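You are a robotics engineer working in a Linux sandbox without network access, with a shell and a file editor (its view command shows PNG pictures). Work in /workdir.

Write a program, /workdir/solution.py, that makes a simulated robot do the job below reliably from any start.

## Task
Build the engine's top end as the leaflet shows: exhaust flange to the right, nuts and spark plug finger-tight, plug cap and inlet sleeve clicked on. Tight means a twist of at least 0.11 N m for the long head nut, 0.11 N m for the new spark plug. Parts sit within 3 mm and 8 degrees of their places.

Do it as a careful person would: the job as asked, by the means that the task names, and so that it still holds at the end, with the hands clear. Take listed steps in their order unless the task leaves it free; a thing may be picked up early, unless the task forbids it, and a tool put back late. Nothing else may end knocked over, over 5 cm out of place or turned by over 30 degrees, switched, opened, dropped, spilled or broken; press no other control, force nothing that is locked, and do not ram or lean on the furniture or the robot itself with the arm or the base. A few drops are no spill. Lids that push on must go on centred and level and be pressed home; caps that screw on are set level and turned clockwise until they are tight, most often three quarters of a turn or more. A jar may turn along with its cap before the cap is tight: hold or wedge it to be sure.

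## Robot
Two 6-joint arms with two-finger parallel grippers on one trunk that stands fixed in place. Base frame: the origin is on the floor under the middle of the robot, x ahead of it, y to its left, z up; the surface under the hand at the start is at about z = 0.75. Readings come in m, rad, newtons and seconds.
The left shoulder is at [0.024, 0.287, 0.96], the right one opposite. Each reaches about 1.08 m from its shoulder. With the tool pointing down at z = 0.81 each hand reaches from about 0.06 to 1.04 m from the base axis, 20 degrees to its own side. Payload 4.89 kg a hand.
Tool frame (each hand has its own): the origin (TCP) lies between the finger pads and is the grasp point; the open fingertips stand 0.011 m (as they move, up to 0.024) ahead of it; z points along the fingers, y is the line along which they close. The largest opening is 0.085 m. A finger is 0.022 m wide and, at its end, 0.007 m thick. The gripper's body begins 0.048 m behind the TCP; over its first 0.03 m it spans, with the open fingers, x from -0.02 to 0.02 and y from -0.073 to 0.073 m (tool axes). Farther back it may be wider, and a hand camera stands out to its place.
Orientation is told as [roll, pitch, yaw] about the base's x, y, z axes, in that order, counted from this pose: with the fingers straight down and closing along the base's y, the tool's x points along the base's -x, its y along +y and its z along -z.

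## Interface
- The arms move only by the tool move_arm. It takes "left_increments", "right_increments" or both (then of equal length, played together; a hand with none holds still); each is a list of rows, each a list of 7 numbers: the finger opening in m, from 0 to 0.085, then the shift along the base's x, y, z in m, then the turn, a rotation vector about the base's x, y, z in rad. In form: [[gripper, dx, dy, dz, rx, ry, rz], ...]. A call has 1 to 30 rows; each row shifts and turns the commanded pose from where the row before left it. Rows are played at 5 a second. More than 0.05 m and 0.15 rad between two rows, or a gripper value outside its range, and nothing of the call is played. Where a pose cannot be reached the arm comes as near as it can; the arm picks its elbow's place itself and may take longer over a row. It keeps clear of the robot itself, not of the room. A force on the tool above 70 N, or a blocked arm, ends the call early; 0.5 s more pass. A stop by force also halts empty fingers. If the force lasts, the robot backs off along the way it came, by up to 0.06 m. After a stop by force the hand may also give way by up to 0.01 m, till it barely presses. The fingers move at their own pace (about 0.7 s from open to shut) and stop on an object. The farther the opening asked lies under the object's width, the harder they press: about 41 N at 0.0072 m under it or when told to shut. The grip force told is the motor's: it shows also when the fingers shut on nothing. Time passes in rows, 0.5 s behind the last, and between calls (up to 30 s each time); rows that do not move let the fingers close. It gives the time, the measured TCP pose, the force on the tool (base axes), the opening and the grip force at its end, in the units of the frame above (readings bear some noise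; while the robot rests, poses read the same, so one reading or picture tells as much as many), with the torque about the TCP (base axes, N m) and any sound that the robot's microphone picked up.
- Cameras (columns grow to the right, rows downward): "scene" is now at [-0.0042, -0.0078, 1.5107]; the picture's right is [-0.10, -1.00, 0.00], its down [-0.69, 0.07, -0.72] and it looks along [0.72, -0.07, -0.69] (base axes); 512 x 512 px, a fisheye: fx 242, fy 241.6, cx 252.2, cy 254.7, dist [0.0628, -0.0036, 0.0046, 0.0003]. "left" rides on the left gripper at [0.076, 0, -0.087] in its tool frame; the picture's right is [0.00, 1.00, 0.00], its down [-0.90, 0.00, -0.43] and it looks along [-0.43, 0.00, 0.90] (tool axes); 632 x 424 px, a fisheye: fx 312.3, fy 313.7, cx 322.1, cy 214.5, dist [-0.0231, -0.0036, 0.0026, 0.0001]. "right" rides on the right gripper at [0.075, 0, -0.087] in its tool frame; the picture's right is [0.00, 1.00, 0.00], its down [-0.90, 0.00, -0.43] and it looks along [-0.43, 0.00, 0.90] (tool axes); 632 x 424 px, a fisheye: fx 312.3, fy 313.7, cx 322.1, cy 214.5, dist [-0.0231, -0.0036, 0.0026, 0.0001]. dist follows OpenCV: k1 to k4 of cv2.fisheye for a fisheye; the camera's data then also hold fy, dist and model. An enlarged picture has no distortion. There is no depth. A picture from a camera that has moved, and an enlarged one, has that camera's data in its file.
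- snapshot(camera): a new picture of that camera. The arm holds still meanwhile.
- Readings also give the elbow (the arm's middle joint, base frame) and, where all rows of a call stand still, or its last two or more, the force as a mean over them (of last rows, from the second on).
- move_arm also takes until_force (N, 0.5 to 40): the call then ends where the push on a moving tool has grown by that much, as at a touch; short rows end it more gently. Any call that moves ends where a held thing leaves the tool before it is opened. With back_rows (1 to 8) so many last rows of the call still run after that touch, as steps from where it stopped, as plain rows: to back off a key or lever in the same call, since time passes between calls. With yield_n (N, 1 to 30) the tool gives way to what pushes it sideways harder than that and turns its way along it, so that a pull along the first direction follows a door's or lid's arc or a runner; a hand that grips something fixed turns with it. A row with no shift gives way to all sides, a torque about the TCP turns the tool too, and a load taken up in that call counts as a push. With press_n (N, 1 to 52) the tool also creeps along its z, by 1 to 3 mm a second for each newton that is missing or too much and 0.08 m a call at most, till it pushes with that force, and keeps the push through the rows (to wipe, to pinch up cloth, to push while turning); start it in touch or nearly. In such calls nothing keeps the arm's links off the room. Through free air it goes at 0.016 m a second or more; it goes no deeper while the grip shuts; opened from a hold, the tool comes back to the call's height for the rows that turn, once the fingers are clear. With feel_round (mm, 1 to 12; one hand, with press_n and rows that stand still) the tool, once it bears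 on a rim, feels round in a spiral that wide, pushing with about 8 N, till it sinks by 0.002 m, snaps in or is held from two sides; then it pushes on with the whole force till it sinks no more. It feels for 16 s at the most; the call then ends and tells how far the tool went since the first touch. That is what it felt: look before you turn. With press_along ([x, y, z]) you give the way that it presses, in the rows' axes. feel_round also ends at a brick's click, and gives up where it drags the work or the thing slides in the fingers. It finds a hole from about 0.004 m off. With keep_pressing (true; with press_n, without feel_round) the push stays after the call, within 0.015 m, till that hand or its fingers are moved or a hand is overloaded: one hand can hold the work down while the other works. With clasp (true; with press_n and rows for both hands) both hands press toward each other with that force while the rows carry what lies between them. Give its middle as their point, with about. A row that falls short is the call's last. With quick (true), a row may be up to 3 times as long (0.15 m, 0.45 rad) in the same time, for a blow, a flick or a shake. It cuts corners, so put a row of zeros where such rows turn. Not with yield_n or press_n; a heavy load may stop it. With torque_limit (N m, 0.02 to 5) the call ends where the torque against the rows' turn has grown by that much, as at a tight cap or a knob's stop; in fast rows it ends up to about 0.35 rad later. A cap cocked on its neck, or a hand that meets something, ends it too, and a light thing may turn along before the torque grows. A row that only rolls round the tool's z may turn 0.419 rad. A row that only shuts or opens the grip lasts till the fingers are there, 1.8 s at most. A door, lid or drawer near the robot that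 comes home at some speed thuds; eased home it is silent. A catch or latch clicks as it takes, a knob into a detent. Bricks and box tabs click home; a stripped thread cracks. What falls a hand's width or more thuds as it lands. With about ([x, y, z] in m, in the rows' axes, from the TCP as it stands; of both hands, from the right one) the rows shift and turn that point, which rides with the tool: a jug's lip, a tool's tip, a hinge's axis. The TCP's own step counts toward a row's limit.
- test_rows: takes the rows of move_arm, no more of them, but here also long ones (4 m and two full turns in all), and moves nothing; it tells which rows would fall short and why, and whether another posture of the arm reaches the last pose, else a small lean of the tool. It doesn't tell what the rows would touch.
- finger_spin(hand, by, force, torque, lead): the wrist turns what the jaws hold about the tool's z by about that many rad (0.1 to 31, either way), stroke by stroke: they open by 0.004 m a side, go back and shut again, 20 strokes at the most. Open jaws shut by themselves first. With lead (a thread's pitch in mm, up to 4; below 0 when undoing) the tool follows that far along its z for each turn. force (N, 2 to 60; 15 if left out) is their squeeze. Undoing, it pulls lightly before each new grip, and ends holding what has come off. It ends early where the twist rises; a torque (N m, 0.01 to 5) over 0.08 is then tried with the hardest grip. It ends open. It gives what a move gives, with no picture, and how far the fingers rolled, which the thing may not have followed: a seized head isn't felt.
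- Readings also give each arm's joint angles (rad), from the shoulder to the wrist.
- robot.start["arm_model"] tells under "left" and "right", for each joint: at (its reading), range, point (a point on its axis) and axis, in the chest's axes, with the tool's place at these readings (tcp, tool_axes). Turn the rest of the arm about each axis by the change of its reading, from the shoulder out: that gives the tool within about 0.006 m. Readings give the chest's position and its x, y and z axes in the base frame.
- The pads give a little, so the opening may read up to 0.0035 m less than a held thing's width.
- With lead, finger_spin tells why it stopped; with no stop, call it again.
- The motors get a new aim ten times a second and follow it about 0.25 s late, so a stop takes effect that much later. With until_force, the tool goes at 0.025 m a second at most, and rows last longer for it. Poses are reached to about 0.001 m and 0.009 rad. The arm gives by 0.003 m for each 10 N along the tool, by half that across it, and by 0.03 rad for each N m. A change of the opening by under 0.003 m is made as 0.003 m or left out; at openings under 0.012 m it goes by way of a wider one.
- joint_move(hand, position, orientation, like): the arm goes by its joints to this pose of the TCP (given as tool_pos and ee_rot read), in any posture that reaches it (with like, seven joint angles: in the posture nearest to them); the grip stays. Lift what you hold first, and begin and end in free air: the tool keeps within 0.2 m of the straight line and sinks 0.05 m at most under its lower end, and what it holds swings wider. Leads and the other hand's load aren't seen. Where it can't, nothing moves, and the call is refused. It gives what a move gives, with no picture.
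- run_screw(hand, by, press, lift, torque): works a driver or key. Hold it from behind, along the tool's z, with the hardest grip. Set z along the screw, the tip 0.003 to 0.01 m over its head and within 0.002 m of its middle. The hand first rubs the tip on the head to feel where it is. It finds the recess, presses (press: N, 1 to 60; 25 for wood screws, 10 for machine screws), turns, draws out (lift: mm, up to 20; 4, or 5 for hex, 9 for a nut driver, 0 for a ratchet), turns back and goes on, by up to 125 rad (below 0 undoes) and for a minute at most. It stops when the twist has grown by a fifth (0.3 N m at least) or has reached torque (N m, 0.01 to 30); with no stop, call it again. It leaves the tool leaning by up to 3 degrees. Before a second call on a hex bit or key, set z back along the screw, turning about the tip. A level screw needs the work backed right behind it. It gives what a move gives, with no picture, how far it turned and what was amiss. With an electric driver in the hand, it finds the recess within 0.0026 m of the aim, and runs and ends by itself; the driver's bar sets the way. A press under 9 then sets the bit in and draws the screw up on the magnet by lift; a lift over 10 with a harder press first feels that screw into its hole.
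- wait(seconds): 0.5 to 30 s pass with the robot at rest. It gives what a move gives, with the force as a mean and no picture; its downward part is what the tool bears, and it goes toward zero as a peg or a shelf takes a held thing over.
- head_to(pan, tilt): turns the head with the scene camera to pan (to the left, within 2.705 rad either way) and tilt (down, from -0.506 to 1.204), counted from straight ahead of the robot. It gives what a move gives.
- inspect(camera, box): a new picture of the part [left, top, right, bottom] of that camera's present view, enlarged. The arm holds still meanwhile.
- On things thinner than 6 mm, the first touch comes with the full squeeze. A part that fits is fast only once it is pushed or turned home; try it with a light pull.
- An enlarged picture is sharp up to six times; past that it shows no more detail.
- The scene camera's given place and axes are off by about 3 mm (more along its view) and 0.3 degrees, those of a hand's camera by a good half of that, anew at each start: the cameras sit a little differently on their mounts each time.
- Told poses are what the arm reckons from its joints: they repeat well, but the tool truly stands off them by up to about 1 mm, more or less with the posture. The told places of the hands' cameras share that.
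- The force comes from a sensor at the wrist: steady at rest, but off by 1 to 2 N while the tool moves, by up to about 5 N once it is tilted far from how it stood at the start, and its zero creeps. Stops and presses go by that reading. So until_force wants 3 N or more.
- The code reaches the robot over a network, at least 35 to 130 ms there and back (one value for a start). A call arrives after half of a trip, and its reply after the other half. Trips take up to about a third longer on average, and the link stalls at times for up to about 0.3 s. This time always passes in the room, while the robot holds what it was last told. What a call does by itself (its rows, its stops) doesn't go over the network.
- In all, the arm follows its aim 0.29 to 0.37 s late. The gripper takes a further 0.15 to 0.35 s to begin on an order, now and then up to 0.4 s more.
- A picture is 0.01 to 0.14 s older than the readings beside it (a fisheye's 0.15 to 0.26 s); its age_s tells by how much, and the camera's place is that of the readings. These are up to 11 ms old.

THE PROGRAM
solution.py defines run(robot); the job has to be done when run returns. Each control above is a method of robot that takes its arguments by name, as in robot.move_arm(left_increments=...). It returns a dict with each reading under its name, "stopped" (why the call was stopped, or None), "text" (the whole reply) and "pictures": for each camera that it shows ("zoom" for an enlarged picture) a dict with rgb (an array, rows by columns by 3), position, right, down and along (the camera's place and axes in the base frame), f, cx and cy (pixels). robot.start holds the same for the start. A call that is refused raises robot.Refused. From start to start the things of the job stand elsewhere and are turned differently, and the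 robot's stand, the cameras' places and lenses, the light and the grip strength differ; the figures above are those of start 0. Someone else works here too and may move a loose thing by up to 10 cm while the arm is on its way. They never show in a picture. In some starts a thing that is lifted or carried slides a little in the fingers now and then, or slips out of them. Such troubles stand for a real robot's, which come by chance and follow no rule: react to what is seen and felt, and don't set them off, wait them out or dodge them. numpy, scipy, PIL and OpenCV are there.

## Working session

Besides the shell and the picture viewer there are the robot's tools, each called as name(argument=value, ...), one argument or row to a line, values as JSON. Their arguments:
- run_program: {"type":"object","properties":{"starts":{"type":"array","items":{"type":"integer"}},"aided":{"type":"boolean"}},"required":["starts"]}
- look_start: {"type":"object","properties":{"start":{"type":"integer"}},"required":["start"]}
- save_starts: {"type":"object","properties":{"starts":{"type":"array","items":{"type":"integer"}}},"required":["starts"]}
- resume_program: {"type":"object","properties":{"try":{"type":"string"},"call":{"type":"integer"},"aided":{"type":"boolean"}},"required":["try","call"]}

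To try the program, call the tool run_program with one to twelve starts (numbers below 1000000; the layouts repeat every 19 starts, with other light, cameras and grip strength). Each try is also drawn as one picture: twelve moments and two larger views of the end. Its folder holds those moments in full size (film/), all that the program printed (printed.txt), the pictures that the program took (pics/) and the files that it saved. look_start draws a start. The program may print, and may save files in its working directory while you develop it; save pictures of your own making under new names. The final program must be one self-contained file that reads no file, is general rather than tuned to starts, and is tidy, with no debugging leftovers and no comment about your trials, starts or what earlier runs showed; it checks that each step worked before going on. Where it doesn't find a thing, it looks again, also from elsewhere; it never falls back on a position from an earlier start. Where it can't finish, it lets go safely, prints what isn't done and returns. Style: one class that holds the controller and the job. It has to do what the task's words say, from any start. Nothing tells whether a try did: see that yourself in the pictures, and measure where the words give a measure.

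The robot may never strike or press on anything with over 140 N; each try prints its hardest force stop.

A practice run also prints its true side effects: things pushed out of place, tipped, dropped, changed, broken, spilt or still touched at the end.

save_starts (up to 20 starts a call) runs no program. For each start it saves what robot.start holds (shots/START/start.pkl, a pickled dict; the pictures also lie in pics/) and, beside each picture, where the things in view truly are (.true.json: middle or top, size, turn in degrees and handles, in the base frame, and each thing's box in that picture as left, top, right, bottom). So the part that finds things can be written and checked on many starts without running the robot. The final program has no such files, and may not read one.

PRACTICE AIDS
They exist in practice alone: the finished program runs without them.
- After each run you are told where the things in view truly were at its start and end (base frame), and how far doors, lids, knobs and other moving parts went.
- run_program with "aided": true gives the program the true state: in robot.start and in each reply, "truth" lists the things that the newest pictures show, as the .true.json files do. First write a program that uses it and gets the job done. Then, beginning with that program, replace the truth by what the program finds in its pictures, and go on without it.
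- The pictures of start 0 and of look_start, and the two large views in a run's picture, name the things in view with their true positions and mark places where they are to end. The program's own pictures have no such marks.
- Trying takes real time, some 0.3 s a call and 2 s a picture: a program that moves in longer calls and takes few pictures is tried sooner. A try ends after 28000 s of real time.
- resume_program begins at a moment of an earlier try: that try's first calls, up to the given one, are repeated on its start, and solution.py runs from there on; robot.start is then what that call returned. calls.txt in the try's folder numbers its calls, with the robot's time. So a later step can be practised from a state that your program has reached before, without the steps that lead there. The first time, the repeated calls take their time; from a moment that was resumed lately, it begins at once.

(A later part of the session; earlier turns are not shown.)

```bash
cd /workdir && cat src/c2_find.py src/d_control.py
```

```text
# ---------------------------------------------------------------- finding things on the bench
# A tone is a colour relative to the bench's blue: warmth, greenness and lightness, each with its
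# tolerance. That holds under any light and for any camera. Wood half counts as bench, and glare as glossy.

TONE_AXES = np.array([[1, -0.5, 1 / 3], [0, 1, 1 / 3], [-1, -0.5, 1 / 3]], np.float32)
TONES = {"bench": ((0.02, 0, 0), (0.12, 0.05, 0.9)), "steel": ((0.35, 0, 0.15), (0.17, 0.05, 0.7)),
         "white": ((0.33, 0, 0.5), (0.2, 0.05, 0.35)), "dark": ((0.35, 0, -0.6), (0.14, 0.05, 0.4)),
         "brass": ((0.72, 0.17, 0), (0.3, 0.08, 0.9)), "orange": ((1.2, 0.19, 0), (0.5, 0.13, 0.8)),
         "copper": ((1.15, 0.01, 0), (0.4, 0.07, 0.8)), "red": ((1.25, -0.38, -0.3), (0.45, 0.15, 0.8)),
         "green": ((0.27, 0.27, 0), (0.15, 0.09, 0.6)), "pale": ((0.3, -0.01, 0.2), (0.22, 0.08, 0.7)),
         "glossy": ((1.1, 0.02, 0), (0.45, 0.07, 0.8)), "wood": ((0.88, 0.09, 0), (0.25, 0.07, 0.7))}


def plan_of(view, centre, half, step):
    """A picture as a map of the bench round a point, with a layer for each tone and edge direction."""
    points = plan_grid(frame(centre), half, step)
    colours = sample(view, project(view, points))
    logs = np.log(colours + 0.04)
    tones = logs @ TONE_AXES
    cool = abs(tones[..., 0] - np.nanpercentile(tones[..., 0], 15)) < 0.1
    tones -= np.median(tones[cool], axis=0)
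    layers = [np.exp(-0.5 * (((tones - mean) / spread) ** 2).sum(-1)) for mean, spread in TONES.values()]
    layers[0] = np.maximum(layers[0], 0.5 * layers[-1])
    layers[-2] = np.maximum(layers[-2], 0.8 * (colours[..., 0] > 0.96))
    across, along = (cv2.Sobel(logs, cv2.CV_32F, *order, scale=0.25) for order in ((0, 1), (1, 0)))
    for angle in np.arange(8) * np.pi / 8:
        square_on, sideways = (np.linalg.norm(across * np.cos(a) + along * np.sin(a), axis=-1) for a in (angle + np.pi / 2, angle))
        layers.append(cv2.dilate(np.nan_to_num(np.tanh(np.maximum(square_on - sideways, 0) / 0.3)), np.ones((2, 2))))
    layers = np.nan_to_num(np.array(layers, np.float32))
    layers[:, [0, -1]] = layers[:, :, [0, -1]] = 0
    return SimpleNamespace(layers=layers, origin=points[0, 0], step=step, eye=view.pose[:3, 3], centre=centre, half=half)


def blank_out(plan, boxes):
    """Wipe from a plan what the boxes hide."""
    points = plan_grid(frame(plan.centre), plan.half, 2 * MM)
    clear = ~hidden(points.reshape(-1, 3), plan.eye, boxes).reshape(points.shape[:2])
    plan.layers *= cv2.resize(clear.astype(np.float32), plan.layers.shape[1:])


def template(sort, pose, yaws, **spots):
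    """How a thing looks from above in a pose over the origin: its edges, and spots (mm) of each tone."""
    view = SimpleNamespace(pose=frame([0, 0, 2]), fingers=[])
    edges = placed(pose, seen_edges(sort, pose, view))
    edges = edges[abs(edges[:, 5]) < 0.5]
    return SimpleNamespace(kind=sort, pose=pose, yaws=np.array(yaws), edges=edges[::1 + len(edges) // 90],
                           spots=[(list(TONES).index(tone), carry(pose, at[:, :3] * MM)) for tone, at in spots.items()])


def layer_values(plan, layers, points, places, yaw):
    """A plan's values under a template's points, for each place of the template."""
    enlarged = (plan.eye[2] - plan.origin[2]) / (plan.eye[2] - plan.origin[2] - points[:, 2:])
    at = places[:, None, :2] + (points @ turn(UP * yaw).T)[:, :2] - plan.eye[:2]
    cells = np.clip(np.rint((plan.eye[:2] + at * enlarged - plan.origin[:2]) / plan.step), 0, plan.layers.shape[1] - 1).astype(int)
    return plan.layers[layers, cells[..., 0], cells[..., 1]]


def tone_match(plan, pattern, places, yaw):
    shares = [layer_values(plan, layer, points, places, yaw).mean(1) for layer, points in pattern.spots]
    return np.prod(shares, axis=0) ** (1 / len(shares))


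def edge_match(plan, pattern, places, yaw):
    directions = np.rint((np.arctan2(pattern.edges[:, 4], pattern.edges[:, 3]) + yaw) * 8 / np.pi).astype(int) % 8
    return layer_values(plan, len(TONES) + directions, pattern.edges[:, :3], places, yaw).mean(1)


def matches(plan, pattern, reach, count):
    """The best poses of a template within reach of the plan's centre, with their scores."""
    def scores(places, yaws):
        return np.array([tone_match(plan, pattern, places, yaw) * edge_match(plan, pattern, places, yaw) for yaw in yaws])

    places = plan_grid(frame(plan.centre), reach, plan.step * (1 if len(pattern.yaws) == 1 else 2)).reshape(-1, 3)
    layer, points = pattern.spots[0]
    hue = np.max([layer_values(plan, layer, points[::2], places, yaw).mean(1) for yaw in pattern.yaws[::9]], axis=0)
    best = np.argsort(-hue)[:30000 // len(pattern.yaws[::3])]
    places = places[best[hue[best] > 0.15]]
    rough, found = scores(places, pattern.yaws[::3]).max(0), []
    while len(found) < count and rough.max(initial=0) > 0.08:
        seed = places[rough.argmax()]
        rough[np.linalg.norm(places - seed, axis=1) < 0.8 * pattern.kind.radius] = 0
        near = plan_grid(frame(seed), 3 * plan.step, plan.step).reshape(-1, 3)
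        fine = scores(near, pattern.yaws)
        yaw, place = np.unravel_index(fine.argmax(), fine.shape)
        found.append((float(fine.max()), upright(near[place], pattern.yaws[yaw]) @ pattern.pose))
    return sorted(found, key=lambda match: -match[0])


def degrees(start, stop, step):
    return np.radians(np.arange(start, stop, step))


def stripes(x, ys, low, high, count=4):
    """Spots along z on the upper side of a part that lies down."""
    return np.vstack([line([x, side * y, low], [x, side * y, high], count=count) for y in ys for side in (-1, 1)])


def standing(sort, rest=0, holder=None, usual=True, fair=0.36, **spots):
    """The template of an upright part, on the bench or at a height in its holder. A match counts from the score fair."""
    yaws = degrees(0, np.degrees(sort.period) - 1, 2.5) if sort.period else [0.0]
    return SimpleNamespace(**vars(template(sort, frame(rest * MM * UP), yaws, **spots)), holder=holder, usual=usual, fair=fair)


def laid(sort, usual=True, fair=0.36, **spots):
    """The template of a part on its side, with the bench all round it."""
    out, length = sort.high[0] / MM + 3.5, sort.height / MM
    rim = np.vstack([stripes(0, [out], 0, length), *[line([0, -3, z], [0, 3, z], count=3) for z in (-4.5, length + 4.5)]])
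    pattern = template(sort, lying([-sort.height / 2, 0, sort.lies_at], 0), degrees(0, 180 if sort.reversible else 360, 4), **spots, bench=rim)
    return SimpleNamespace(**vars(pattern), holder=None, usual=usual, fair=fair)


def propped(tilt, side):
    """The template of a washer that leans on one side of its rail."""
    pose = frame(WASHER.high[0] * np.sin(tilt) * UP, turn([-side * tilt, 0, 0]))
    middle = np.mean(WASHER_RAIL, axis=0)[1] + 14 * side
    beside = (WASHER_RAIL[0][0], middle - 3, 0), (WASHER_RAIL[1][0], middle + 3, 3)
    return SimpleNamespace(**vars(template(WASHER, pose, [0.0], steel=ring(7, 2.4, count=12))), holder=beside, usual=False, fair=0.4)


def sheet_shape():
    found = line([0, 212, 0], [0, -212, 0], count=40), line([0, -212, 0], [120, -212, 0]), line([120, 212, 0], [0, 212, 0])
    return dict(edges=lambda eye: np.vstack(found), inside=lambda points: points[:, 2] < -9, solids=[((0, -212, -8), (304, 212, 2), 0)])


SHEET = kind("leaflet", sheet_shape(), [])
SHEET_LOOK = template(SHEET, frame(axes=turn([0, -np.radians(61), 0])), degrees(-21, 22, 1.5),
                      white=np.vstack([line([x, -200, 0], [x, 200, 0], count=20) for x in (12, 70)]),
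                      bench=np.vstack([line([-12, -230, 0], [-12, 230, 0]), *[line([0, y, 0], [30, y, 0], count=4) for y in (-230, 230)]]))
ENGINE_LOOK = template(ENGINE, frame(), degrees(-12, 13, 2),
                       orange=np.vstack([line([-95, side * 30, 4], [-95, side * 88, 4], count=6) for side in (-1, 1)]
                                        + [line([-20, side * 80, 4], [20, side * 80, 4], count=4) for side in (-1, 1)]),
                       pale=ring(15, 110, count=6))
WEBS = np.vstack([ring(37, 1.5, count=3, arc=(a - 0.5, a + 0.5)) for a in degrees(0, 360, 90)])
PART_LOOKS = [
    standing(FOOT_GASKET, 12, GASKET_RACK, green=WEBS),
    standing(HEAD_GASKET, 12, GASKET_RACK, fair=0.56, glossy=WEBS),
    standing(BARREL, fair=0.45, white=WEBS + [0, 0, 68.5, 0, 0, 0, 0], copper=line([64, -8, 49], [64, 8, 49], count=4)),
    standing(HEAD, steel=ring(42, 15, count=16), bench=ring(72, 12, count=16)),
    standing(FOOT_GASKET, usual=False, green=WEBS),
    standing(HEAD_GASKET, usual=False, glossy=WEBS, bench=ring(20, count=8)),
    standing(WASHER, 12, WASHER_RAIL, white=ring(7, 2.4, count=12), wood=ring(1.5, count=4)),
    standing(PLUG, 6, PLUG_BLOCK, white=ring(4.5, 59, count=12), steel=ring(8.5, 27, count=12)),
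    laid(CAP, red=np.vstack([stripes(7, [3, 7.5], 1, 34), stripes(4, [3], 37, 45, 2)])),
    standing(CAP, fair=0.4, red=np.vstack([ring(3, 46, count=4), ring(8, 35, count=12)]), bench=ring(15, 35, count=12)),
    laid(PLUG, white=stripes(5, [2], 29, 57), dark=stripes(6, [2, 4], 2, 11, 2)),
    standing(PLUG, usual=False, white=ring(4.5, 59, count=12), steel=ring(8.5, 27, count=12), bench=ring(17, 22, count=12)),
    standing(SLEEVE, dark=ring(15.5, 32, count=16), bench=ring(24, 25, count=16)),
    laid(SLEEVE, usual=False, dark=stripes(13, [3, 8, 13], 11, 20)),
    laid(NUT, brass=stripes(4, [2, 5.5], 1, 23)),
    standing(NUT, fair=0.28, brass=np.vstack([ring(5.6, 24, count=12), ring(2, 24, count=4)]), bench=ring(12, 20, count=12)),
    standing(WASHER, usual=False, fair=0.4, steel=ring(7, 2.4, count=12), bench=np.vstack([ring(2, count=6), ring(13, count=8)])),
    *[propped(tilt, side) for tilt in (0.25, 0.65) for side in (-1, 1)],
    standing(DOWEL, fair=0.52, steel=ring(5, 16, count=12), bench=ring(8.5, 14, count=12)),
    laid(DOWEL, usual=False, fair=0.45, steel=stripes(5, [1, 4], 1, 15))]


def hue_share(sort, pose, engine, view):
    """How much of a gasket on the engine has its colour, judged against the top of the piston."""
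    def tones(points):
        return (np.log(sample(view, project(view, points[None])) + 0.04) @ TONE_AXES)[0, :, sort.hue[0]]

    webs = carry(pose, WEBS[:, :3] * MM)
    webs = webs[in_picture(view, webs) & ~hidden(webs, view.pose[:3, 3], [*view.fingers, *solids(ENGINE, engine)[7:]])]
    steel = np.median(tones(carry(engine, ring(8, 110, count=8)[:, :3] * MM)))
    return float(np.mean(tones(webs) - steel > sort.hue[1])) if len(webs) else 0.0


def sighting(sort, pose, eye, pattern=None, score=1.1):
    """A loose part as last seen; a score over 1 is a fair match."""
    return SimpleNamespace(kind=sort, pose=pose, eye=eye, pattern=pattern, score=score, views=[])


def distinct(parts):
    """Sighted parts without those that are a larger or clearer one seen again or mistaken."""
    kept = []
    for part in sorted(parts, key=lambda part: -min(part.score, 1.6 + 0.05 * part.score) * part.kind.radius ** 0.3):
        middle = middle_of(part.kind, part.pose)
        core = carry(part.pose, [[0, 0, share * part.kind.height] for share in (0.25, 0.5, 0.75)])
        if is_large(part.kind):
            core = middle + ring(0.025, count=8)[:, :3]
        for other in kept:
            boxes = solids(other.kind, other.pose)
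            same = other.kind is part.kind and np.linalg.norm((middle_of(other.kind, other.pose) - middle)[:2]) < part.kind.high[0]
            if same or box_distances(core, boxes).min() < 2 * MM or hidden(middle[None], part.eye, boxes)[0]:
                break
        else:
            kept.append(part)
    return kept


class TopEndBuilder:
    """Drives the two arms and does the job."""

    def __init__(self, robot):
        self.robot = robot
        self.reading = robot.start
        self.arms = {hand: self.read_arm(hand) for hand in HANDS}
        self.engine = self.sheet = None
        self.fixtures = []
        self.loose = []
        self.fitted = []
        self.mishaps = []
        self.last_seen = None
        self.delivered = self.snapped = False

    # ------------------------------------------------------------ readings and arm geometry

    def read_arm(self, hand):
        model = self.reading["arm_model"][hand]
        point, across = np.array(model["point"]), np.array(model["axis"][1])
        wrist = point[5] + np.array(model["axis"][5]) * ((point[6] - point[5]) @ model["axis"][5])
        picture = self.reading["pictures"][hand]
        view = make_view(picture)
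        return SimpleNamespace(
            base=point[0] + self.reading["chest position"], side=(point[0] - point[5]) @ across,
            upper=np.linalg.norm(np.cross(point[3] - point[0], across)),
            fore=np.linalg.norm(np.cross(point[4] - point[3], across)),
            knuckle=np.linalg.norm(wrist - point[5]), length=np.linalg.norm(wrist - model["tcp"]),
            aim=self.tool(hand), opening=WIDE_OPEN, span=0.0, held=None, engine=None,
            lens=view, mount=inverse(self.tool(hand)) @ view.pose, correction=frame())

    def tool(self, hand):
        axes = Rotation.from_euler("xyz", self.reading[hand + "_ee_rot"]).as_matrix() @ np.diag([-1.0, 1.0, -1.0])
        return frame(self.reading[hand + "_tool_pos"], axes)

    def gap(self, hand):
        return self.reading[hand + "_finger_gap"]

    def force(self, hand):
        return np.array(self.reading[hand + "_force"])

    def is_squeezing(self, hand):
        return self.reading[hand + "_finger_force"] > 0.8

    def wrist_axes(self, hand, position, along):
        """The wrist's middle, the elbow's axis and the axis about which the tool swings."""
        arm = self.arms[hand]
        wrist = position - arm.length * along
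        out = wrist[:2] - arm.base[:2]
        bearing = np.arctan2(out[1], out[0]) + np.arcsin(np.clip(arm.side / np.linalg.norm(out), -1, 1))
        across = heading(bearing + np.pi / 2)
        return wrist, across, unit(np.cross(along, across))

    def roll(self, hand, pose):
        """The turn of the last joint at a tool pose."""
        _, _, hinge = self.wrist_axes(hand, pose[:3, 3], pose[:3, 2])
        return float(np.arctan2(-pose[:3, 1] @ hinge, -pose[:3, 0] @ hinge))

    def rolled(self, hand, position, along, roll):
        """The tool pose with this place, direction and turn of the last joint."""
        _, _, hinge = self.wrist_axes(hand, position, along)
        x = turn(-along * roll) @ -hinge
        return frame(position, np.column_stack([x, np.cross(along, x), along]))

    def spare_reach(self, hand, pose):
        """How much farther the arm could stretch at a tool pose."""
        arm = self.arms[hand]
        wrist, across, hinge = self.wrist_axes(hand, pose[:3, 3], pose[:3, 2])
        return arm.upper + arm.fore - np.linalg.norm(wrist - arm.knuckle * hinge + arm.side * across - arm.base)

    def pulled_in(self, hand, pose, spare=0.015):
        """The pose, shifted towards the arm's base as far as it takes to reach it."""
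        inward = unit((self.arms[hand].base - pose[:3, 3]) * [1, 1, 0])
        for _ in range(60):
            if self.spare_reach(hand, pose) >= spare:
                break
            pose = shifted(pose, 5 * MM * inward)
        return pose

    def arm_balls(self, hand, pose):
        """Wrist and forearm as balls in the base frame; None where the pose is out of reach."""
        arm = self.arms[hand]
        wrist, across, hinge = self.wrist_axes(hand, pose[:3, 3], pose[:3, 2])
        knuckle = wrist - arm.knuckle * hinge
        end = knuckle + arm.side * across
        span = np.linalg.norm(end - arm.base)
        awkward = pose[2, 2] > -0.25 or abs(pose[:3, 2] @ across) > 0.9 or pose[:3, 2] @ np.cross(across, UP) < -0.62
        if awkward or not 0.2 < span < arm.upper + arm.fore - 0.003 or abs(self.roll(hand, pose)) > ROLL_LIMIT:
            return None
        reach = (end - arm.base) / span
        foot = (span ** 2 + arm.upper ** 2 - arm.fore ** 2) / (2 * span)
        elbow = arm.base + foot * reach + np.sqrt(arm.upper ** 2 - foot ** 2) * np.cross(reach, across)
        return np.array([[*wrist, 0.058], [*knuckle, 0.07], [*(knuckle + end) / 2, 0.06],
                         *[[*(end + share * (elbow - end)), 0.075] for share in (0, 0.15, 0.3, 0.5, 0.75, 1)]])

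    def rooms(self, hand, pose, boxes, opening=None):
        """How far the arm, and how far the hand with its load, keep from the boxes; -1 if out of reach."""
        arm, limbs = self.arms[hand], self.arm_balls(hand, pose)
        if limbs is None:
            return np.full(2, -1.0)
        balls = hand_balls(arm.opening if opening is None else opening)
        if arm.held is not None and opening is None:
            balls = np.vstack([balls, load_balls(arm.held)])
        gaps = clearances(np.vstack([limbs, np.column_stack([carry(pose, balls[:, :3]), balls[:, 3]])]), boxes)
        return np.array([gaps[:len(limbs)].min(), gaps[len(limbs):].min()])

    def room(self, hand, pose, boxes, opening=None):
        """The same for both together. With an opening given, the hand is taken to be empty."""
        return self.rooms(hand, pose, boxes, opening).min()

    # ------------------------------------------------------------ moving

    def play(self, hand, poses, **options):
        """Play tool poses as rows. Gives the reason if the arm was stopped early."""
        arm = self.arms[hand]
        for first in range(0, len(poses), 30):
            chain = [arm.aim, *poses[first:first + 30]]
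            rows = [[arm.opening, *(b[:3, 3] - a[:3, 3]).tolist(), *turn_between(a[:3, :3], b[:3, :3]).tolist()]
                    for a, b in zip(chain, chain[1:])]
            self.reading = self.robot.move_arm(**{hand + "_increments": rows}, **options)
            arm.aim = chain[-1]
            self.snapped |= bool(re.search("heard:.*(snap|click)", self.reading["text"]))
            if self.reading["stopped"] or "press_n" in options:
                arm.aim = self.tool(hand)
            if self.reading["stopped"]:
                return self.reading["stopped"]
        return None

    def path(self, hand, start, goal, pace=0.04):
        """Poses along a straight line, eased at both ends, with the last joint inside its range."""
        tip = swing(start[:3, 2], goal[:3, 2])
        first, last = self.roll(hand, start), self.roll(hand, goal)
        shift = goal[:3, 3] - start[:3, 3]
        count = int(max(1, 1.5 * np.linalg.norm(shift) / pace, 1.5 * (np.linalg.norm(tip) + abs(last - first)) / 0.14))
        while True:
            shares = np.linspace(0, 1, count + 2)[1:]
            poses = [self.rolled(hand, start[:3, 3] + s * shift, turn(s * tip) @ start[:3, 2], first + s * (last - first))
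                     for s in shares ** 2 * (3 - 2 * shares)]
            if all(np.linalg.norm(turn_between(a[:3, :3], b[:3, :3])) < 0.148 for a, b in zip([start, *poses], poses)):
                return poses
            count += 1 + count // 8

    def glide(self, hand, *goals, pace=0.04):
        """Go through the goals in straight lines and come to rest."""
        arm = self.arms[hand]
        poses = [arm.aim]
        for goal in goals:
            poses += self.path(hand, poses[-1], goal, pace)
        for _ in range(3):
            stopped = self.play(hand, poses[1:] + [poses[-1]])
            if stopped is None:
                return self.arrive(hand)
            if "left the tool" not in stopped or (arm.held is not None and not self.is_holding(hand)):
                break
            poses = [arm.aim, *poses[np.argmin([np.linalg.norm(pose - arm.aim) for pose in poses]):]]
        raise Setback(f"the {hand} arm {stopped}")

    def arrive(self, hand):
        """After a free move: give way if the hand bears on something, else take up what it has fallen short."""
        arm, push = self.arms[hand], self.force(hand)
        if np.linalg.norm(push) > PRESSING:
            self.play(hand, [shifted(arm.aim, (0.5 * MM * push + 5 * MM * unit(push)) * k / 4) for k in (1, 2, 3, 4, 4)])
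            arm.aim = self.tool(hand)
            raise Setback(f"the {hand} hand has come up against something")
        if np.linalg.norm((self.tool(hand) - arm.aim)[:3, 3]) > 1.5 * MM and np.linalg.norm(push) < 3:
            arm.aim = frame(self.tool(hand)[:3, 3], arm.aim[:3, :3])

    def ways(self, hand, goal):
        """Lists of stops that lead to a goal, by rising cost: for height, and for taking a load near the bench's edge."""
        arm = self.arms[hand]
        start, found = arm.aim, []

        def lack(pose):
            return max(EDGE_MARGIN - self.inside_edge((pose @ arm.held.grip)[:3, 3]), 0) if arm.held else 0

        for rise, spare, detour, inward in itertools.product(np.arange(0, 0.33, 0.025), (0.015, 0.09), (None, 0.0, 0.08), {0, lack(start)}):
            height = min(start[2, 3], goal[2, 3]) + rise
            raised = [self.pulled_in(hand, shifted(pose, [by, 0, height - pose[2, 3]]), spare) if height > pose[2, 3] + 0.003 else pose
                      for pose, by in ((start, inward), (goal, 0))]
            if detour is not None:
                raised.insert(1, self.pulled_in(hand, frame((raised[0] + raised[1])[:3, 3] / 2 - [detour, 0, 0], start[:3, :3]), spare))
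            stops = [pose for pose, before in zip([*raised, goal], [start, *raised]) if pose is not before]
            found.append((rise + 25 * max(map(lack, stops[:-1]), default=0) ** 2, stops))
        return sorted(found, key=lambda way: way[0])

    def route(self, hand, goal, berth):
        """The stops of the cheapest way to a goal that gives things a berth, or the most of it. None if none is clear."""
        start, boxes = self.arms[hand].aim, self.obstacles()
        places = np.array([start[:3, 3], goal[:3, 3]])
        ends = np.array([self.rooms(hand, pose, boxes) for pose in (start, goal)])
        if ends[1].min() < -1.5 * MM:
            return None

        def lack(pose):
            if np.allclose(pose, start, atol=0.008):
                return np.zeros(2)
            wanted = (np.maximum(ends, -0.01) + 0.3 * np.linalg.norm(pose[:3, 3] - places, axis=1)[:, None]).min(0)
            rooms = self.rooms(hand, pose, boxes)
            return np.where(rooms > np.minimum(ends.min(0) - 2 * MM, 0), np.minimum(wanted, [BERTH, berth]) - 2 * MM - rooms, np.inf)

        best = np.inf, None
        for cost, stops in itertools.takewhile(lambda way: way[0] < best[0], self.ways(hand, goal)):
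            worst = np.zeros(2)
            for pose in (pose for a, b in zip([start, *stops], stops) for pose in self.path(hand, a, b, 0.02)):
                if cost + worst ** 2 @ LACK_COSTS >= best[0]:
                    break
                worst = np.maximum(worst, lack(pose))
            if cost + worst ** 2 @ LACK_COSTS < best[0]:
                best = cost + worst ** 2 @ LACK_COSTS, stops
        return best[1]

    def travel(self, hand, goal, berth=BERTH):
        stops = self.route(hand, goal, berth)
        if stops is None:
            raise Setback(f"no clear way for the {hand} hand")
        self.glide(hand, *stops, pace=0.045 if self.arms[hand].held is None else 0.03)

    def settle(self, hand, goal):
        """Reach a pose closely. The arm ignores very small steps, so each correction comes from above."""
        arm = self.arms[hand]
        self.glide(hand, goal, pace=0.015)
        for _ in range(3):
            miss = goal[:3, 3] - self.tool(hand)[:3, 3]
            twist = turn_between(self.tool(hand)[:3, :3], goal[:3, :3])
            if np.linalg.norm(miss[:2]) < 0.3 * MM and abs(miss[2]) < 0.6 * MM and np.linalg.norm(twist) < 0.005:
                return
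            arm.aim = frame(goal[:3, 3] - 0.8 * miss, turn(-0.8 * twist) @ goal[:3, :3])
            self.play(hand, [shifted(goal, 3 * MM * UP), goal, goal])

    def feel(self, hand, by, force, step=2 * MM):
        """Shift the tool until the push on it grows by force. Tells whether it was stopped."""
        start, count = self.arms[hand].aim, int(np.ceil(np.linalg.norm(by) / step))
        return self.play(hand, [shifted(start, np.asarray(by) * k / count) for k in range(1, count + 1)], until_force=force) is not None

    def set_jaws(self, hand, opening):
        arm = self.arms[hand]
        arm.opening = float(np.clip(opening, 0, WIDE_OPEN))
        for _ in range(3):
            if self.play(hand, [arm.aim] * 3) is None:
                break

    def parking(self, hand):
        return downward([0.42, 0.8 * self.arms[hand].base[1], BENCH_HEIGHT + 0.33], np.pi)

    def is_parked(self, hand):
        return np.allclose(self.arms[hand].aim, self.parking(hand), atol=0.01)

    def park(self, hand):
        if not self.is_parked(hand):
            self.travel(hand, self.parking(hand))

    def take_over(self, hand):
        """Clear the bench for one hand by parking the other."""
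        self.park(HANDS[1 - HANDS.index(hand)])

    # ------------------------------------------------------------ taking pictures

    def camera(self, hand, pose):
        """The hand's camera as it would be at a tool pose."""
        arm = self.arms[hand]
        return SimpleNamespace(**{**vars(arm.lens), "pose": pose @ arm.mount @ arm.correction})

    def look(self, hand, point, radius):
        """An enlarged picture of the surroundings of a point, from where the hand stands."""
        arm, tool = self.arms[hand], self.tool(hand)
        lens = self.camera(hand, tool)
        middle = project(lens, point)
        half = max(lens.focal[0] * np.arctan(radius / np.linalg.norm(point - lens.pose[:3, 3])), 45)
        size = np.array(lens.image.shape[1::-1])
        low = np.clip(middle - half, 0, size - 60)
        high = np.clip(middle + half, low + 60, size)
        view = make_view(self.robot.inspect(camera=hand, box=[int(v) for v in (*low, *high)])["pictures"]["zoom"])
        told = frame(view.pose[:3, 3], (tool @ arm.mount)[:3, :3])
        view.lens, view.tool = told @ arm.correction, told @ inverse(arm.mount)
        view.pose = view.lens @ inverse(told) @ view.pose
        view.fingers = finger_boxes(view.tool, self.gap(hand))
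        return view

    def viewpoint(self, hand, point, distance, slant=0.15, side=None):
        """A tool pose from which the camera sees a point freely, about slant off the vertical.

        side is the wished heading from the point to the camera.
        """
        arm, boxes = self.arms[hand], self.obstacles()
        tall = [b for b in boxes if box_distances(point[None], [b])[0, 0] > 0.02]
        wish = yaw_of(arm.aim) if side is None else side
        options = itertools.product(wish + np.radians([0, 30, -30, 60, -60, 90, -90, 135, -135, 180]),
                                    slant + np.array([0, 0.2, 0.4]), (0, -0.25, 0.25, 0.5), (1, 1.3))
        costs = lambda o: abs(o[0] - wish) * (0.15 if side is None else 0.6) + 2 * (o[1] - slant) + abs(o[2]) + o[3]
        for yaw, off, lean, farther in sorted(options, key=costs):
            if not -0.02 < off - lean < 0.56:
                continue
            eye = point + distance * farther * (np.cos(off) * UP + np.sin(off) * heading(yaw))
            pose = downward((0, 0, 0), yaw, lean)
            pose = shifted(pose, eye - (pose @ arm.mount)[:3, 3])
            sight = point + np.outer(np.linspace(0.05, 1, 20), eye - point)
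            if self.room(hand, pose, boxes) > 0.015 and box_distances(sight, tall).min() > 0.008:
                return pose
        return None

    def look_from_above(self, hand, point, radius, distance, slant=0.15, side=None):
        pose = self.viewpoint(hand, point, distance, slant, side)
        if pose is None:
            return None
        self.take_over(hand)
        self.travel(hand, pose)
        return self.look(hand, point, radius)
```

```bash
cd /workdir && cat src/e1_station.py src/e2_survey.py src/f_plan.py
```

```text
    # ------------------------------------------------------------ the bench and the engine

    def obstacles(self, but=None):
        """Everything that a hand has to keep clear of, as boxes; the first is the bench."""
        parts = [part for part in self.loose + self.fitted if part is not getattr(but, "was", but)]
        return [*self.fixtures, *solids(ENGINE, self.engine), *[b for part in parts for b in solids(part.kind, part.pose)]]

    def inside_edge(self, points):
        """How far points lie behind the bench's front edge."""
        return carry(inverse(self.engine), points)[..., 0] - BENCH[0][0] * MM

    def overviews(self):
        """The head camera's pictures: an enlarged one that leaves out the dark floor and so is well exposed, and the whole."""
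        view = make_view(self.robot.snapshot(camera="scene")["pictures"]["scene"])
        (left, _), (right, bottom) = np.sort(project(view, [(0.6, y, BENCH_HEIGHT) for y in (-0.36, 0.3)]), axis=0)
        part = np.clip([left, bottom - (right - left), right, bottom], 0, len(view.image) - 1)
        return make_view(self.robot.inspect(camera="scene", box=part.astype(int).tolist())["pictures"]["zoom"]), view

    def find_station(self):
        """Find the engine and the leaflet with the head's camera, and map the workplace round them."""
        for pan, tilt in [(None, None), (0, 0.75), (0.3, 0.75), (-0.3, 0.75), (0, 0.55)]:
            if pan is not None:
                for hand in HANDS:
                    self.glide(hand, self.parking(hand))
                self.robot.head_to(pan=pan, tilt=tilt)
            for view in self.overviews():
                engines = matches(plan_of(view, np.array([0.8, 0, BENCH_HEIGHT]), 0.6, 4 * MM), ENGINE_LOOK, 0.4, 4)
                if not engines or engines[0][0] < 0.3:
                    continue
                engine = engines[0][1]
                sheets = matches(plan_of(view, carry(engine, [0.22, 0, 0]), 0.6, 4 * MM), SHEET_LOOK, 0.22, 4)
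                if sheets and sheets[0][0] > 0.24:
                    self.sheet = shifted(sheets[0][1], -engine[:3, 3])
                    return self.move_map(engine)
        raise Unfinished("the engine and its leaflet are not in sight")

    def move_map(self, engine):
        self.engine = engine
        self.fixtures = [box(engine, *corners) for corners in [BENCH, *HOLDERS, *WALLS]] + solids(SHEET, shifted(self.sheet, engine[:3, 3]))

    def vantage(self, hand, roll):
        """A tool pose over the engine with this turn of the wrist, drawn back until it is clear."""
        for back in np.arange(0, 0.1, 0.01):
            pose = self.pulled_in(hand, self.rolled(hand, carry(self.engine, [-back, 0, 0.225]), -UP, roll))
            if self.room(hand, pose, self.obstacles()) > 0.025:
                break
        return pose

    def calibrate(self, hand):
        """Measure the engine and the mount of the hand's camera together.

        Views of the engine at several turns of the wrist give the camera's tilt, and a view of
        the fingers gives its place.
        """
        arm = self.arms[hand]
        self.take_over(hand)
        arm.opening = 0.055
        views = []
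        for roll in (-2.1, 0, 2.1):
            self.travel(hand, self.vantage(hand, roll))
            views.append(self.look(hand, carry(self.engine, [-0.01, 0, 0.09]), 0.125))
        fingers = self.look(hand, self.tool(hand)[:3, 3], 0.048)
        strips = placed(fingers.tool, finger_edges(self.gap(hand)))
        found = matches(plan_of(views[1], self.engine[:3, 3], 0.2, 1.5 * MM), ENGINE_LOOK, 0.03, 1)
        engine, correction = found[0][1] if found else self.engine, frame()
        for reaches in ((8, 5, 3, 2), (3, 3, 2, 1.5, 1, 0.7, 0.5, 0.5)):
            rough = reaches[0] > 3
            seen = [seen_edges(ENGINE, engine, view) for view in views]
            seen = [edges[edges[:, 2] < 5 * MM] if rough else edges for edges in seen]

            def changed(values):
                return correction @ frame(values[:3], turn(values[3:6])), nudged(engine, values[6:12], np.eye(3), engine[:3, 3])

            def scene(values):
                mount, pose = changed(values)
                pairs = [(view, placed(shifted(pose, offset), edges))
                         for view, edges, offset in zip(views, seen, values[12:].reshape(-1, 3))]
                return [(remounted(view, mount), edges) for view, edges in pairs + [(fingers, strips)] * (not rough)]

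            spread = [0.002] * 3 + [0.005] * 3 + [0.005] * 3 + [0.001, 0.001, 0.01] + [1e-6 if rough else 0.001] * 3 * len(views)
            values, quality = fit_edges(scene, spread, reaches, sweep=False)
            correction, engine = changed(values)
        arm.correction = arm.correction @ correction
        arm.engine = upright(carry(engine, [0, 0, 0.12]) - 0.12 * UP, yaw_of(engine))
        return quality

    # ------------------------------------------------------------ keeping track of the loose parts

    def parts_of(self, sort):
        return [part for part in self.loose if part.kind is sort]

    def still_loose(self, sort):
        return sort.count - sum(part.kind is sort for part in self.fitted)

    def rested(self, pattern, pose, eye):
        """A sighted pose, raised along the line of sight onto what lies under it; None if it cannot be there."""
        middle = middle_of(pattern.kind, pose)
        under = (middle * [1, 1, 0] + (self.engine[2, 3] + MM) * UP)[None]
        if pattern.holder:
            return pose if box_distances(under, [box(self.engine, *pattern.holder)])[0, 0] < 2 * MM else None
        bases = self.fixtures + solids(ENGINE, self.engine)
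        on_rack = is_large(pattern.kind) and box_distances(under, [box(self.engine, *GASKET_RACK)])[0, 0] < 2 * MM
        if box_distances(under - 2 * MM * UP, bases[:1])[0, 0] > 0 or (on_rack and pattern.kind.height < 5 * MM):
            return None
        level = max([b[0][2] + b[2][2] - self.engine[2, 3] for b, gap in zip(bases, box_distances(under, bases)[0]) if gap < 0], default=0)
        return shifted(pose, (eye - middle) * level / (eye - middle)[2]) if level < 5 * MM else None

    def screens(self, view, large):
        """The boxes that may hide a large or a small part in a picture."""
        parts = self.fitted + [part for part in self.loose if is_large(part.kind) and not large]
        return (self.fixtures[1 + len(HOLDERS):] + solids(ENGINE, self.engine)[1:] + view.fingers
                + [b for part in parts for b in solids(part.kind, part.pose)])

    def take_stock(self, view, centre, reach, sought=(), lenience=1.0):
        """Bring the list of loose parts up to date with a picture. The kinds sought may lie any way."""
        eye, centre = view.pose[:3, 3], np.array([*centre[:2], self.engine[2, 3]])
        for large in (True, False):
            screens, seen = self.screens(view, large), []
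            plan = plan_of(view, centre, reach + (0.08 if large else 0.04), (2 if large else 0.8) * MM)
            blank_out(plan, screens)

            def in_plain_sight(part, margin):
                middle = middle_of(part.kind, part.pose)
                rim = middle + ring(margin * part.kind.radius, count=8)[:, :3]
                return (is_large(part.kind) == large and abs(middle - centre)[:2].max() < reach + 0.01 * (1 - margin)
                        and in_picture(view, rim).all() and not hidden(rim, eye, screens).any())

            for pattern in PART_LOOKS:
                sort = pattern.kind
                wanted = pattern.usual or sort in sought or any(part.pattern is pattern for part in self.loose)
                if not wanted or not self.still_loose(sort) or is_large(sort) != large:
                    continue
                for score, pose in matches(plan, pattern, reach, self.still_loose(sort) + 1):
                    part = sighting(sort, self.rested(pattern, pose, eye), eye, pattern, score / pattern.fair)
                    if part.score > (lenience if sort in sought else 1) and part.pose is not None and in_plain_sight(part, 0.5):
                        seen.append(part)
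            self.loose = distinct(seen + [part for part in self.loose if not in_plain_sight(part, 1.3)])

    def hands_for(self, point):
        """The hands, the one on the point's side first."""
        return HANDS if point[1] > 0.04 else HANDS[::-1]

    def survey(self, sought, near, effort):
        """Look over the bench, beginning near a point, until all parts of the kinds sought are known.

        With more effort the views come from other sides and fainter matches count.
        """
        aims = carry(self.engine, [(x - 0.02 * effort, y + 0.05 * (effort % 2), 0) for x in (-0.08, 0.1 + 0.04 * effort)
                                   for y in (0.33, 0.17, -0.06, -0.26, -0.46)]).tolist()
        aims += [[*near[:2], self.engine[2, 3]]] * (len(sought) == 1)
        while aims and any(sum(part.score > 1 for part in self.parts_of(sort)) < self.still_loose(sort) for sort in sought):
            aims.sort(key=lambda aim: np.linalg.norm(np.subtract(aim, near)) + 0.2 * ((aim[1] > 0.04) != (near[1] > 0.04)))
            near = np.array(aims.pop(0))
            for hand in self.hands_for(near):
                self.arms[hand].opening = WIDE_OPEN
                view = self.look_from_above(hand, near, 0.17, 0.35, 0.22, np.pi + [0, 0, 1.3, -1.3][effort % 4])
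                if view is not None:
                    self.take_stock(view, near, 0.14, sought if effort else (), 0.75 if effort > 1 else 1)
                    break

    # ------------------------------------------------------------ choosing hand and grip

    def station_cost(self, hand, tool, opening, rise, boxes):
        """How awkward it is to work at a tool pose and come to it from rise above; inf if it cannot be done."""
        raised = shifted(tool, rise * UP)
        if self.room(hand, tool, boxes[:1], opening) < -MM or self.room(hand, raised, boxes, opening) < 2 * MM:
            return np.inf
        room = self.room(hand, tool, boxes[1:], opening)
        if room < -0.5 * MM:
            return np.inf
        spare = min(self.spare_reach(hand, tool), self.spare_reach(hand, raised))
        return (0.5 * np.exp(-room / (6 * MM)) + 0.6 * np.exp(-spare / 0.015)
                + 0.03 * abs(self.roll(hand, tool)) + 0.5 * max(abs(self.roll(hand, tool)) - 2.5, 0))

    def picks(self, part):
        """The ways to take hold of a part."""
        sort, boxes, found = part.kind, self.obstacles(but=part), []
        for hand, grip in itertools.product(HANDS, sort.grips if is_upright(part.pose) else sort.side_grips):
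            rises = [(pose, self.headroom(pose @ grip.tool, grip.width)) for pose in likenesses(sort, part.pose)]
            grasps = [(pose, shifted(pose @ grip.tool, rise * UP), rise / sort.spare) for pose, rise in rises if rise < sort.spare]
            for play in (PICK_PLAY, PICK_PLAY / 2):
                costs = [(self.station_cost(hand, grasp, grip.width + play, 0.03, boxes) + 2 * shallow
                          + 2 * max(angle_between(grasp[:3, 2], -UP) - 0.6, 0), pose, grasp) for pose, grasp, shallow in grasps]
                cost, start, grasp = min(costs, key=lambda pick: pick[0], default=(np.inf, None, None))
                if cost < np.inf and self.room(hand, grasp, boxes[1:], grip.width) > -0.5 * MM:
                    cost += grip.cost + 0.3 * (play < PICK_PLAY) + 0.3 * (self.arms[hand].base[1] * (start - self.engine)[1, 3] < 0)
                    cost += sum(0.3 * (move.grip is grip and move.hand == hand) + 0.3 * np.allclose(move.part.pose, part.pose, atol=0.05)
                                for move in self.mishaps)
                    found.append(SimpleNamespace(cost=cost, part=part, hand=hand, grip=grip, start=start, opening=grip.width + play))
                    break
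        return found

    def moves(self, picks, goals, rise):
        """The ways to bring a part, taken in one of these ways, to one of the goal poses; the easiest first."""
        boxes, found = self.obstacles(but=picks[0].part) if picks else [], []
        for pick, goal in itertools.product(picks, goals):
            cost = self.station_cost(pick.hand, goal @ pick.grip.tool, pick.grip.width + RELEASE_PLAY, rise, boxes)
            if cost < np.inf:
                found.append(SimpleNamespace(**{**vars(pick), "cost": pick.cost + cost}, goal=goal, fits=False))
        return sorted(found, key=lambda move: move.cost)

    def headroom(self, tool, width):
        """How much a grasp has to be raised to keep the fingertips off the bench and the boards on it."""
        tips = carry(inverse(self.engine) @ tool, [[x, side * (width / 2 + out), tip_reach(width)] for x in np.linspace(-0.011, 0.011, 5)
                                                   for side in (-1, 1) for out in (0, PICK_PLAY / 2 + 7 * MM)])
        low, high = np.array(BOARDS).transpose(1, 0, 2) * MM
        over = ((tips[:, None] > low - MM) & (tips[:, None] < high + MM))[..., :2].all(-1)
        return max(((over * high[:, 2]).max(1) + 0.3 * MM - tips[:, 2]).max(), 0)

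    def fitting_move(self, part, seat):
        """The easiest way to take a part straight to its seat, or None. At full stretch a nut may lean a little."""
        picks = self.picks(part) if is_upright(part.pose) else []
        for lean in (0, 0.02, 0.04)[:1 + 2 * (seat.finish == "screw")]:
            place = shifted(self.engine @ seat.pose, seat.let_go * UP)
            goals = [frame(place[:3, 3], turn([0, -lean, 0]) @ pose[:3, :3]) for pose in likenesses(part.kind, place)]
            for move in self.moves(picks, goals, seat.entry - seat.let_go + 6 * MM):
                move.fits = True
                return move
        return None

    def free_spots(self, part):
        """Places on the bench with room round them and well inside its edge, the handiest first."""
        spots = carry(self.engine, [(x, y, 0) for x in np.arange(-0.15, 0.13, 0.02) for y in np.arange(-0.46, 0.26, 0.02)])
        inside = self.inside_edge(spots) - part.kind.high[0]
        room = box_distances(spots + 2 * MM * UP, self.obstacles(but=part)[1:]).min(1) - part.kind.high[0] * 1.3
        way = sum(np.linalg.norm(spots - pose[:3, 3], axis=1) for pose in (part.pose, self.engine))
        order = np.argsort(0.5 * way + 0.3 * inside - 5 * np.minimum(room, 0.045) - 4 * np.minimum(inside, 0.07))
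        chosen = []
        for spot in spots[order][(room[order] > 0.012) & (inside[order] > 0.01)]:
            if all(np.linalg.norm(spot - other) > 0.05 for other in chosen):
                chosen.append(spot)
        return chosen[:14]

    def staging_move(self, part, seat, lay=True):
        """A way to set a part down so that it can be taken to its seat from there, or None."""
        sort, picks, yaws = part.kind, self.picks(part), degrees(0, 360, 15)
        spots = self.free_spots(part) if picks else []
        for spot in spots:
            for move in self.moves(picks, [upright(spot, yaw) for yaw in yaws], 0.03)[:1 + 20 * (sort.period > 2)]:
                if self.fitting_move(SimpleNamespace(kind=sort, pose=move.goal, was=getattr(part, "was", part)), seat):
                    return move
        for spot in spots[:5] if lay and not is_upright(part.pose) else []:
            goals = [lying(spot + sort.lies_at * UP - heading(yaw) * sort.height / 2, yaw) for yaw in yaws[::2]]
            for move in self.moves(picks, goals, 0.03)[:3]:
                if self.staging_move(SimpleNamespace(kind=sort, pose=move.goal, was=part), seat, False):
                    return move
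        return None

    def next_move(self, parts, seat):
        """The best next move with one of these parts on the way to a seat, or None."""
        direct = [move for move in (self.fitting_move(part, seat) for part in parts) if move]
        if direct:
            return min(direct, key=lambda move: move.cost)
        parts = sorted(parts, key=lambda part: min([pick.cost for pick in self.picks(part)], default=np.inf))
        for lay, part in itertools.product((False, True), parts):
            move = self.staging_move(part, seat, lay)
            if move:
                return move
        return None

    def clearing_move(self, parts):
        """A move that takes away a close neighbour of one of these parts, or None."""
        gaps = [(box_distances(middle_of(part.kind, part.pose)[None], solids(other.kind, other.pose)).min() - part.kind.radius, other)
                for part in parts for other in self.loose if other.kind is not part.kind and other.kind.height > 5 * MM]
        for gap, other in sorted(gaps, key=lambda pair: pair[0])[:3]:
            move = gap < 0.035 and self.staging_move(other, seat_for(other.kind))
            if move:
                return move
        return None
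```

```bash
cd /workdir && cat src/g_handle.py
```

```text
    # ------------------------------------------------------------ picking up and setting down

    def look_at(self, hand, sort, pose):
        return self.look(hand, middle_of(sort, pose), max(1.25 * sort.radius, 0.025))

    def measure(self, sort, pose, views, slack):
        """Where a part rests, from close pictures, and how well that suits them."""
        if is_lying(pose):
            sway = 0.07 * (sort is PLUG)
            return fit_part(sort, pose, views, [0.4 * MM, slack, slack, 0.04, sway, sway], pose[:3, :3])
        twist = 0.04 * bool(sort.period)
        level = fit_part(sort, pose, views, [slack, slack, 0.5 * MM, 0, 0, twist])
        if (sort is WASHER or is_large(sort)) and (level[1] < GOOD_FIT or pose[2, 2] < 0.99):
            tilted = fit_part(sort, level[0], views, [slack, slack, 2.5 * MM, 0.1, 0.1, twist])
            if tilted[1] > level[1] + 0.15 * (pose[2, 2] >= 0.99):
                return tilted
        return level

    def make_out(self, sort, pose, view):
        """Like measure, for a part that has only been sighted: it may lie another way round, or lean."""
        fits = [self.measure(sort, way, [view], 1.2 * MM) for way in mistakable(sort, pose)]
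        best = max(fits, key=lambda fit: fit[1])
        for way in leanings(sort, pose, view.pose[:3, 3]) if is_large(sort) and best[1] < GOOD_FIT else []:
            fit = fit_part(sort, way, [view], [2.5 * MM, 2.5 * MM, 3 * MM, 0.07, 0.07, 0.05])
            if fit[1] > max(best[1] + 0.05, GOOD_FIT):
                best = fit
            if best[1] > GOOD_FIT + 0.12:
                break
        return best

    def revisit(self, hand, part, side=None):
        """Look again at a part and its neighbours. Gives the part as it is now, or None if it is not there."""
        sort, middle = part.kind, middle_of(part.kind, part.pose)
        self.arms[hand].opening = WIDE_OPEN
        view = self.look_from_above(hand, middle, 0.16, 0.27 + sort.height / 2, 0.15, side)
        if view is None:
            return part
        self.take_stock(view, middle, 0.12, [sort], 0.75)
        again = [other for other in self.parts_of(sort) if np.linalg.norm(middle_of(sort, other.pose) - middle) < 0.012]
        part = again[0] if again else part
        part.views = [self.look_at(hand, sort, part.pose)]
        pose, quality = self.make_out(sort, part.pose, part.views[0])
        self.loose = [other for other in self.loose if other is not part]
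        if quality < (GOOD_FIT + 0.1 if not again else SEATED_FIT if part.score < 1 else 0):
            return None
        self.loose.append(part)
        if quality >= FAIR_FIT:
            part.pose = pose
        if sort is BARREL:
            part.pose, margin = flange_side(part.pose, part.views[0])
            if margin < 0.2:
                raise Setback("the exhaust flange cannot be made out")
        return part

    def pick(self, move):
        hand, grip, sort, pose = move.hand, move.grip, move.part.kind, move.start
        arm = self.arms[hand]
        self.take_over(hand)
        arm.opening = move.opening
        self.travel(hand, self.hover_over(pose @ grip.tool, sort, pose))
        view = self.look_at(hand, sort, pose)
        if sort is PLUG:
            pose, _ = self.measure(sort, pose, [*move.part.views, view], 1.5 * MM)
        pose, quality = self.measure(sort, pose, [view], 1.2 * MM)
        if quality < FAIR_FIT:
            raise Setback(f"the {sort.name} is not as it was seen")
        grasp = shifted(pose @ grip.tool, self.headroom(pose @ grip.tool, grip.width) * UP)
        flat = sort.height < 5 * MM and lowest_tip(grasp) > pose[2, 3] - MM
        self.glide(hand, self.hover_over(grasp, sort, pose, 3 * MM), pace=0.015)
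        touched = self.feel(hand, (grasp - arm.aim)[:3, 3] - 4 * MM * flat * UP, 6, (1.5 if flat else 4) * MM)
        if touched and (self.tool(hand) - grasp)[2, 3] > 2 * MM:
            raise Setback(f"a finger came down on something beside the {sort.name}")
        if touched and not flat:
            self.glide(hand, shifted(arm.aim, 0.9 * MM * UP))
        else:
            self.play(hand, [arm.aim] * 2)
        self.take_hold(hand, sort, pose, grip)
        self.loose = [part for part in self.loose if part is not move.part]
        self.glide(hand, shifted(arm.aim, 0.028 * UP), pace=0.012)
        self.check_grip(hand)

    def take_hold(self, hand, sort, pose, grip):
        self.arms[hand].span = grip.width
        self.set_jaws(hand, grip.width - sort.squeeze)
        if not (self.is_squeezing(hand) and -8 * MM < self.gap(hand) - grip.width < 4 * MM):
            raise Setback(f"the fingers did not close on the {sort.name}")
        self.arms[hand].held = SimpleNamespace(kind=sort, home=pose, width=self.gap(hand), grip=inverse(self.tool(hand)) @ pose)

    def hover_over(self, grasp, sort, pose, margin=0.012):
        """The grasp pose, raised until the fingertips clear the part's top by a margin."""
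        top = max(middle[2] + abs(axes[2]) @ half for middle, axes, half, _ in solids(sort, pose))
        way = pose[:3, 2] / pose[2, 2] if is_large(sort) else UP
        return shifted(grasp, (top + margin - lowest_tip(grasp)) * way)

    def is_holding(self, hand):
        arm = self.arms[hand]
        return arm.held is not None and self.is_squeezing(hand) and self.gap(hand) > arm.held.width - 2.6 * MM

    def check_grip(self, hand, strict=True):
        """Measure how the held part sits in the fingers, allowing for more slip only if less does not explain it.

        A sleeve that is squashed out of round cannot be measured. Unless strict, a part that cannot be made out passes too.
        """
        held = self.arms[hand].held
        if not self.is_holding(hand):
            raise Setback(f"the {held.kind.name} has left the fingers")
        if held.kind is SLEEVE and self.gap(hand) < self.arms[hand].span - 2 * MM:
            return
        view = self.look_at(hand, held.kind, self.tool(hand) @ held.grip)
        spread = np.array([0.6, 0.7, 0.6, 30, 30, 10] if is_large(held.kind) else [0.6, 0.4, 0.6, 4, 20, 4]) * MM
        fits = []
        for looser in (1, 3, 8):
            slip = np.power(looser, [1, 0.5, 1, 0.5, 1, 1]) * spread
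            pose, quality = fit_part(held.kind, view.tool @ held.grip, [view], slip, view.tool[:3, :3])
            fits.append((quality - 0.06 * len(fits), pose))
            if quality > GOOD_FIT:
                break
        quality, pose = max(fits, key=lambda fit: fit[0])
        if quality >= FAIR_FIT:
            held.grip = inverse(view.tool) @ pose
        elif strict:
            raise Setback(f"the {held.kind.name} cannot be made out in the fingers")

    def holding_at(self, hand, pose, rise=0.0):
        """The tool pose that holds the part rise above a pose."""
        return shifted(pose, rise * UP) @ inverse(self.arms[hand].held.grip)

    def height_over(self, hand, pose):
        """How high the held part is above a pose."""
        return (self.tool(hand) @ self.arms[hand].held.grip - pose)[2, 3]

    def release(self, hand, play=RELEASE_PLAY):
        arm = self.arms[hand]
        self.set_jaws(hand, max(self.gap(hand), arm.span - 2 * MM) + play)
        arm.held, arm.span = None, 0.0

    def withdraw(self, hand, also=(), berth=9 * MM):
        """Raise the hand until it is clear of all that stands on the bench, and of the boxes given."""
        arm, boxes = self.arms[hand], [b for b in [*self.obstacles(), *also] if b[2][2] < 0.5]
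        for rise in np.arange(0, 0.16, 0.004):
            pose = self.pulled_in(hand, shifted(arm.aim, rise * UP), 0.003)
            if self.room(hand, pose, boxes) > berth:
                break
        self.glide(hand, pose, pace=0.015)

    def set_down(self, hand, pose, blind=False):
        """Set the held part down in a pose and let go. Blind, it is not looked at and felt down from higher up."""
        arm = self.arms[hand]
        sort, margin = arm.held.kind, 0.022 if blind else 5 * MM
        self.travel(hand, self.holding_at(hand, pose, 0.028), WIDE_BERTH if blind else BERTH)
        if not blind:
            self.check_grip(hand)
        self.glide(hand, self.holding_at(hand, pose, margin), pace=0.012)
        if self.feel(hand, -(margin + 8 * MM) * UP, 3, 1 * MM):
            self.glide(hand, shifted(arm.aim, 0.8 * MM * UP))
        elif not blind:
            raise Setback(f"the {sort.name} met no support")
        self.release(hand)
        self.loose.append(sighting(sort, pose, pose[:3, 3] + UP))
        self.glide(hand, self.hover_over(arm.aim, sort, pose), pace=0.015)

    def choose(self, seat):
        """The next move towards a seat. While there is none, look again, each time with more effort."""
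        sort = seat.kind
        for effort in range(5):
            move = self.next_move(self.parts_of(sort), seat) or (effort > 1 and self.clearing_move(self.parts_of(sort)))
            if move:
                return move
            for part in self.parts_of(sort):
                self.revisit(self.hands_for(part.pose[:3, 3])[0], part, np.pi + effort)
            if effort < 4:
                self.survey([sort], self.last_seen, effort)
        raise Unfinished(f"no {sort.name} can be {'taken' if self.parts_of(sort) else 'found'}")

    def fetch(self, seat):
        """Find a part for a seat, stand it up or shift it as needed, and take it. Gives the last move."""
        for _ in range(10):
            move = self.choose(seat)
            self.last_seen = move.part.pose[:3, 3]
            self.mishaps.append(move)
            part = self.revisit(move.hand, move.part, yaw_of(move.start @ move.grip.tool))
            self.mishaps.pop()
            move = part and (self.next_move([part], seat) if part.kind is seat.kind else self.staging_move(part, seat_for(part.kind)))
            if move is None:
                continue
            self.mishaps.append(move)
            self.pick(move)
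            if move.fits:
                return move
            self.set_down(move.hand, move.goal)
            self.mishaps.pop()
        raise Setback(f"the {seat.kind.name} has not come to stand ready")
```

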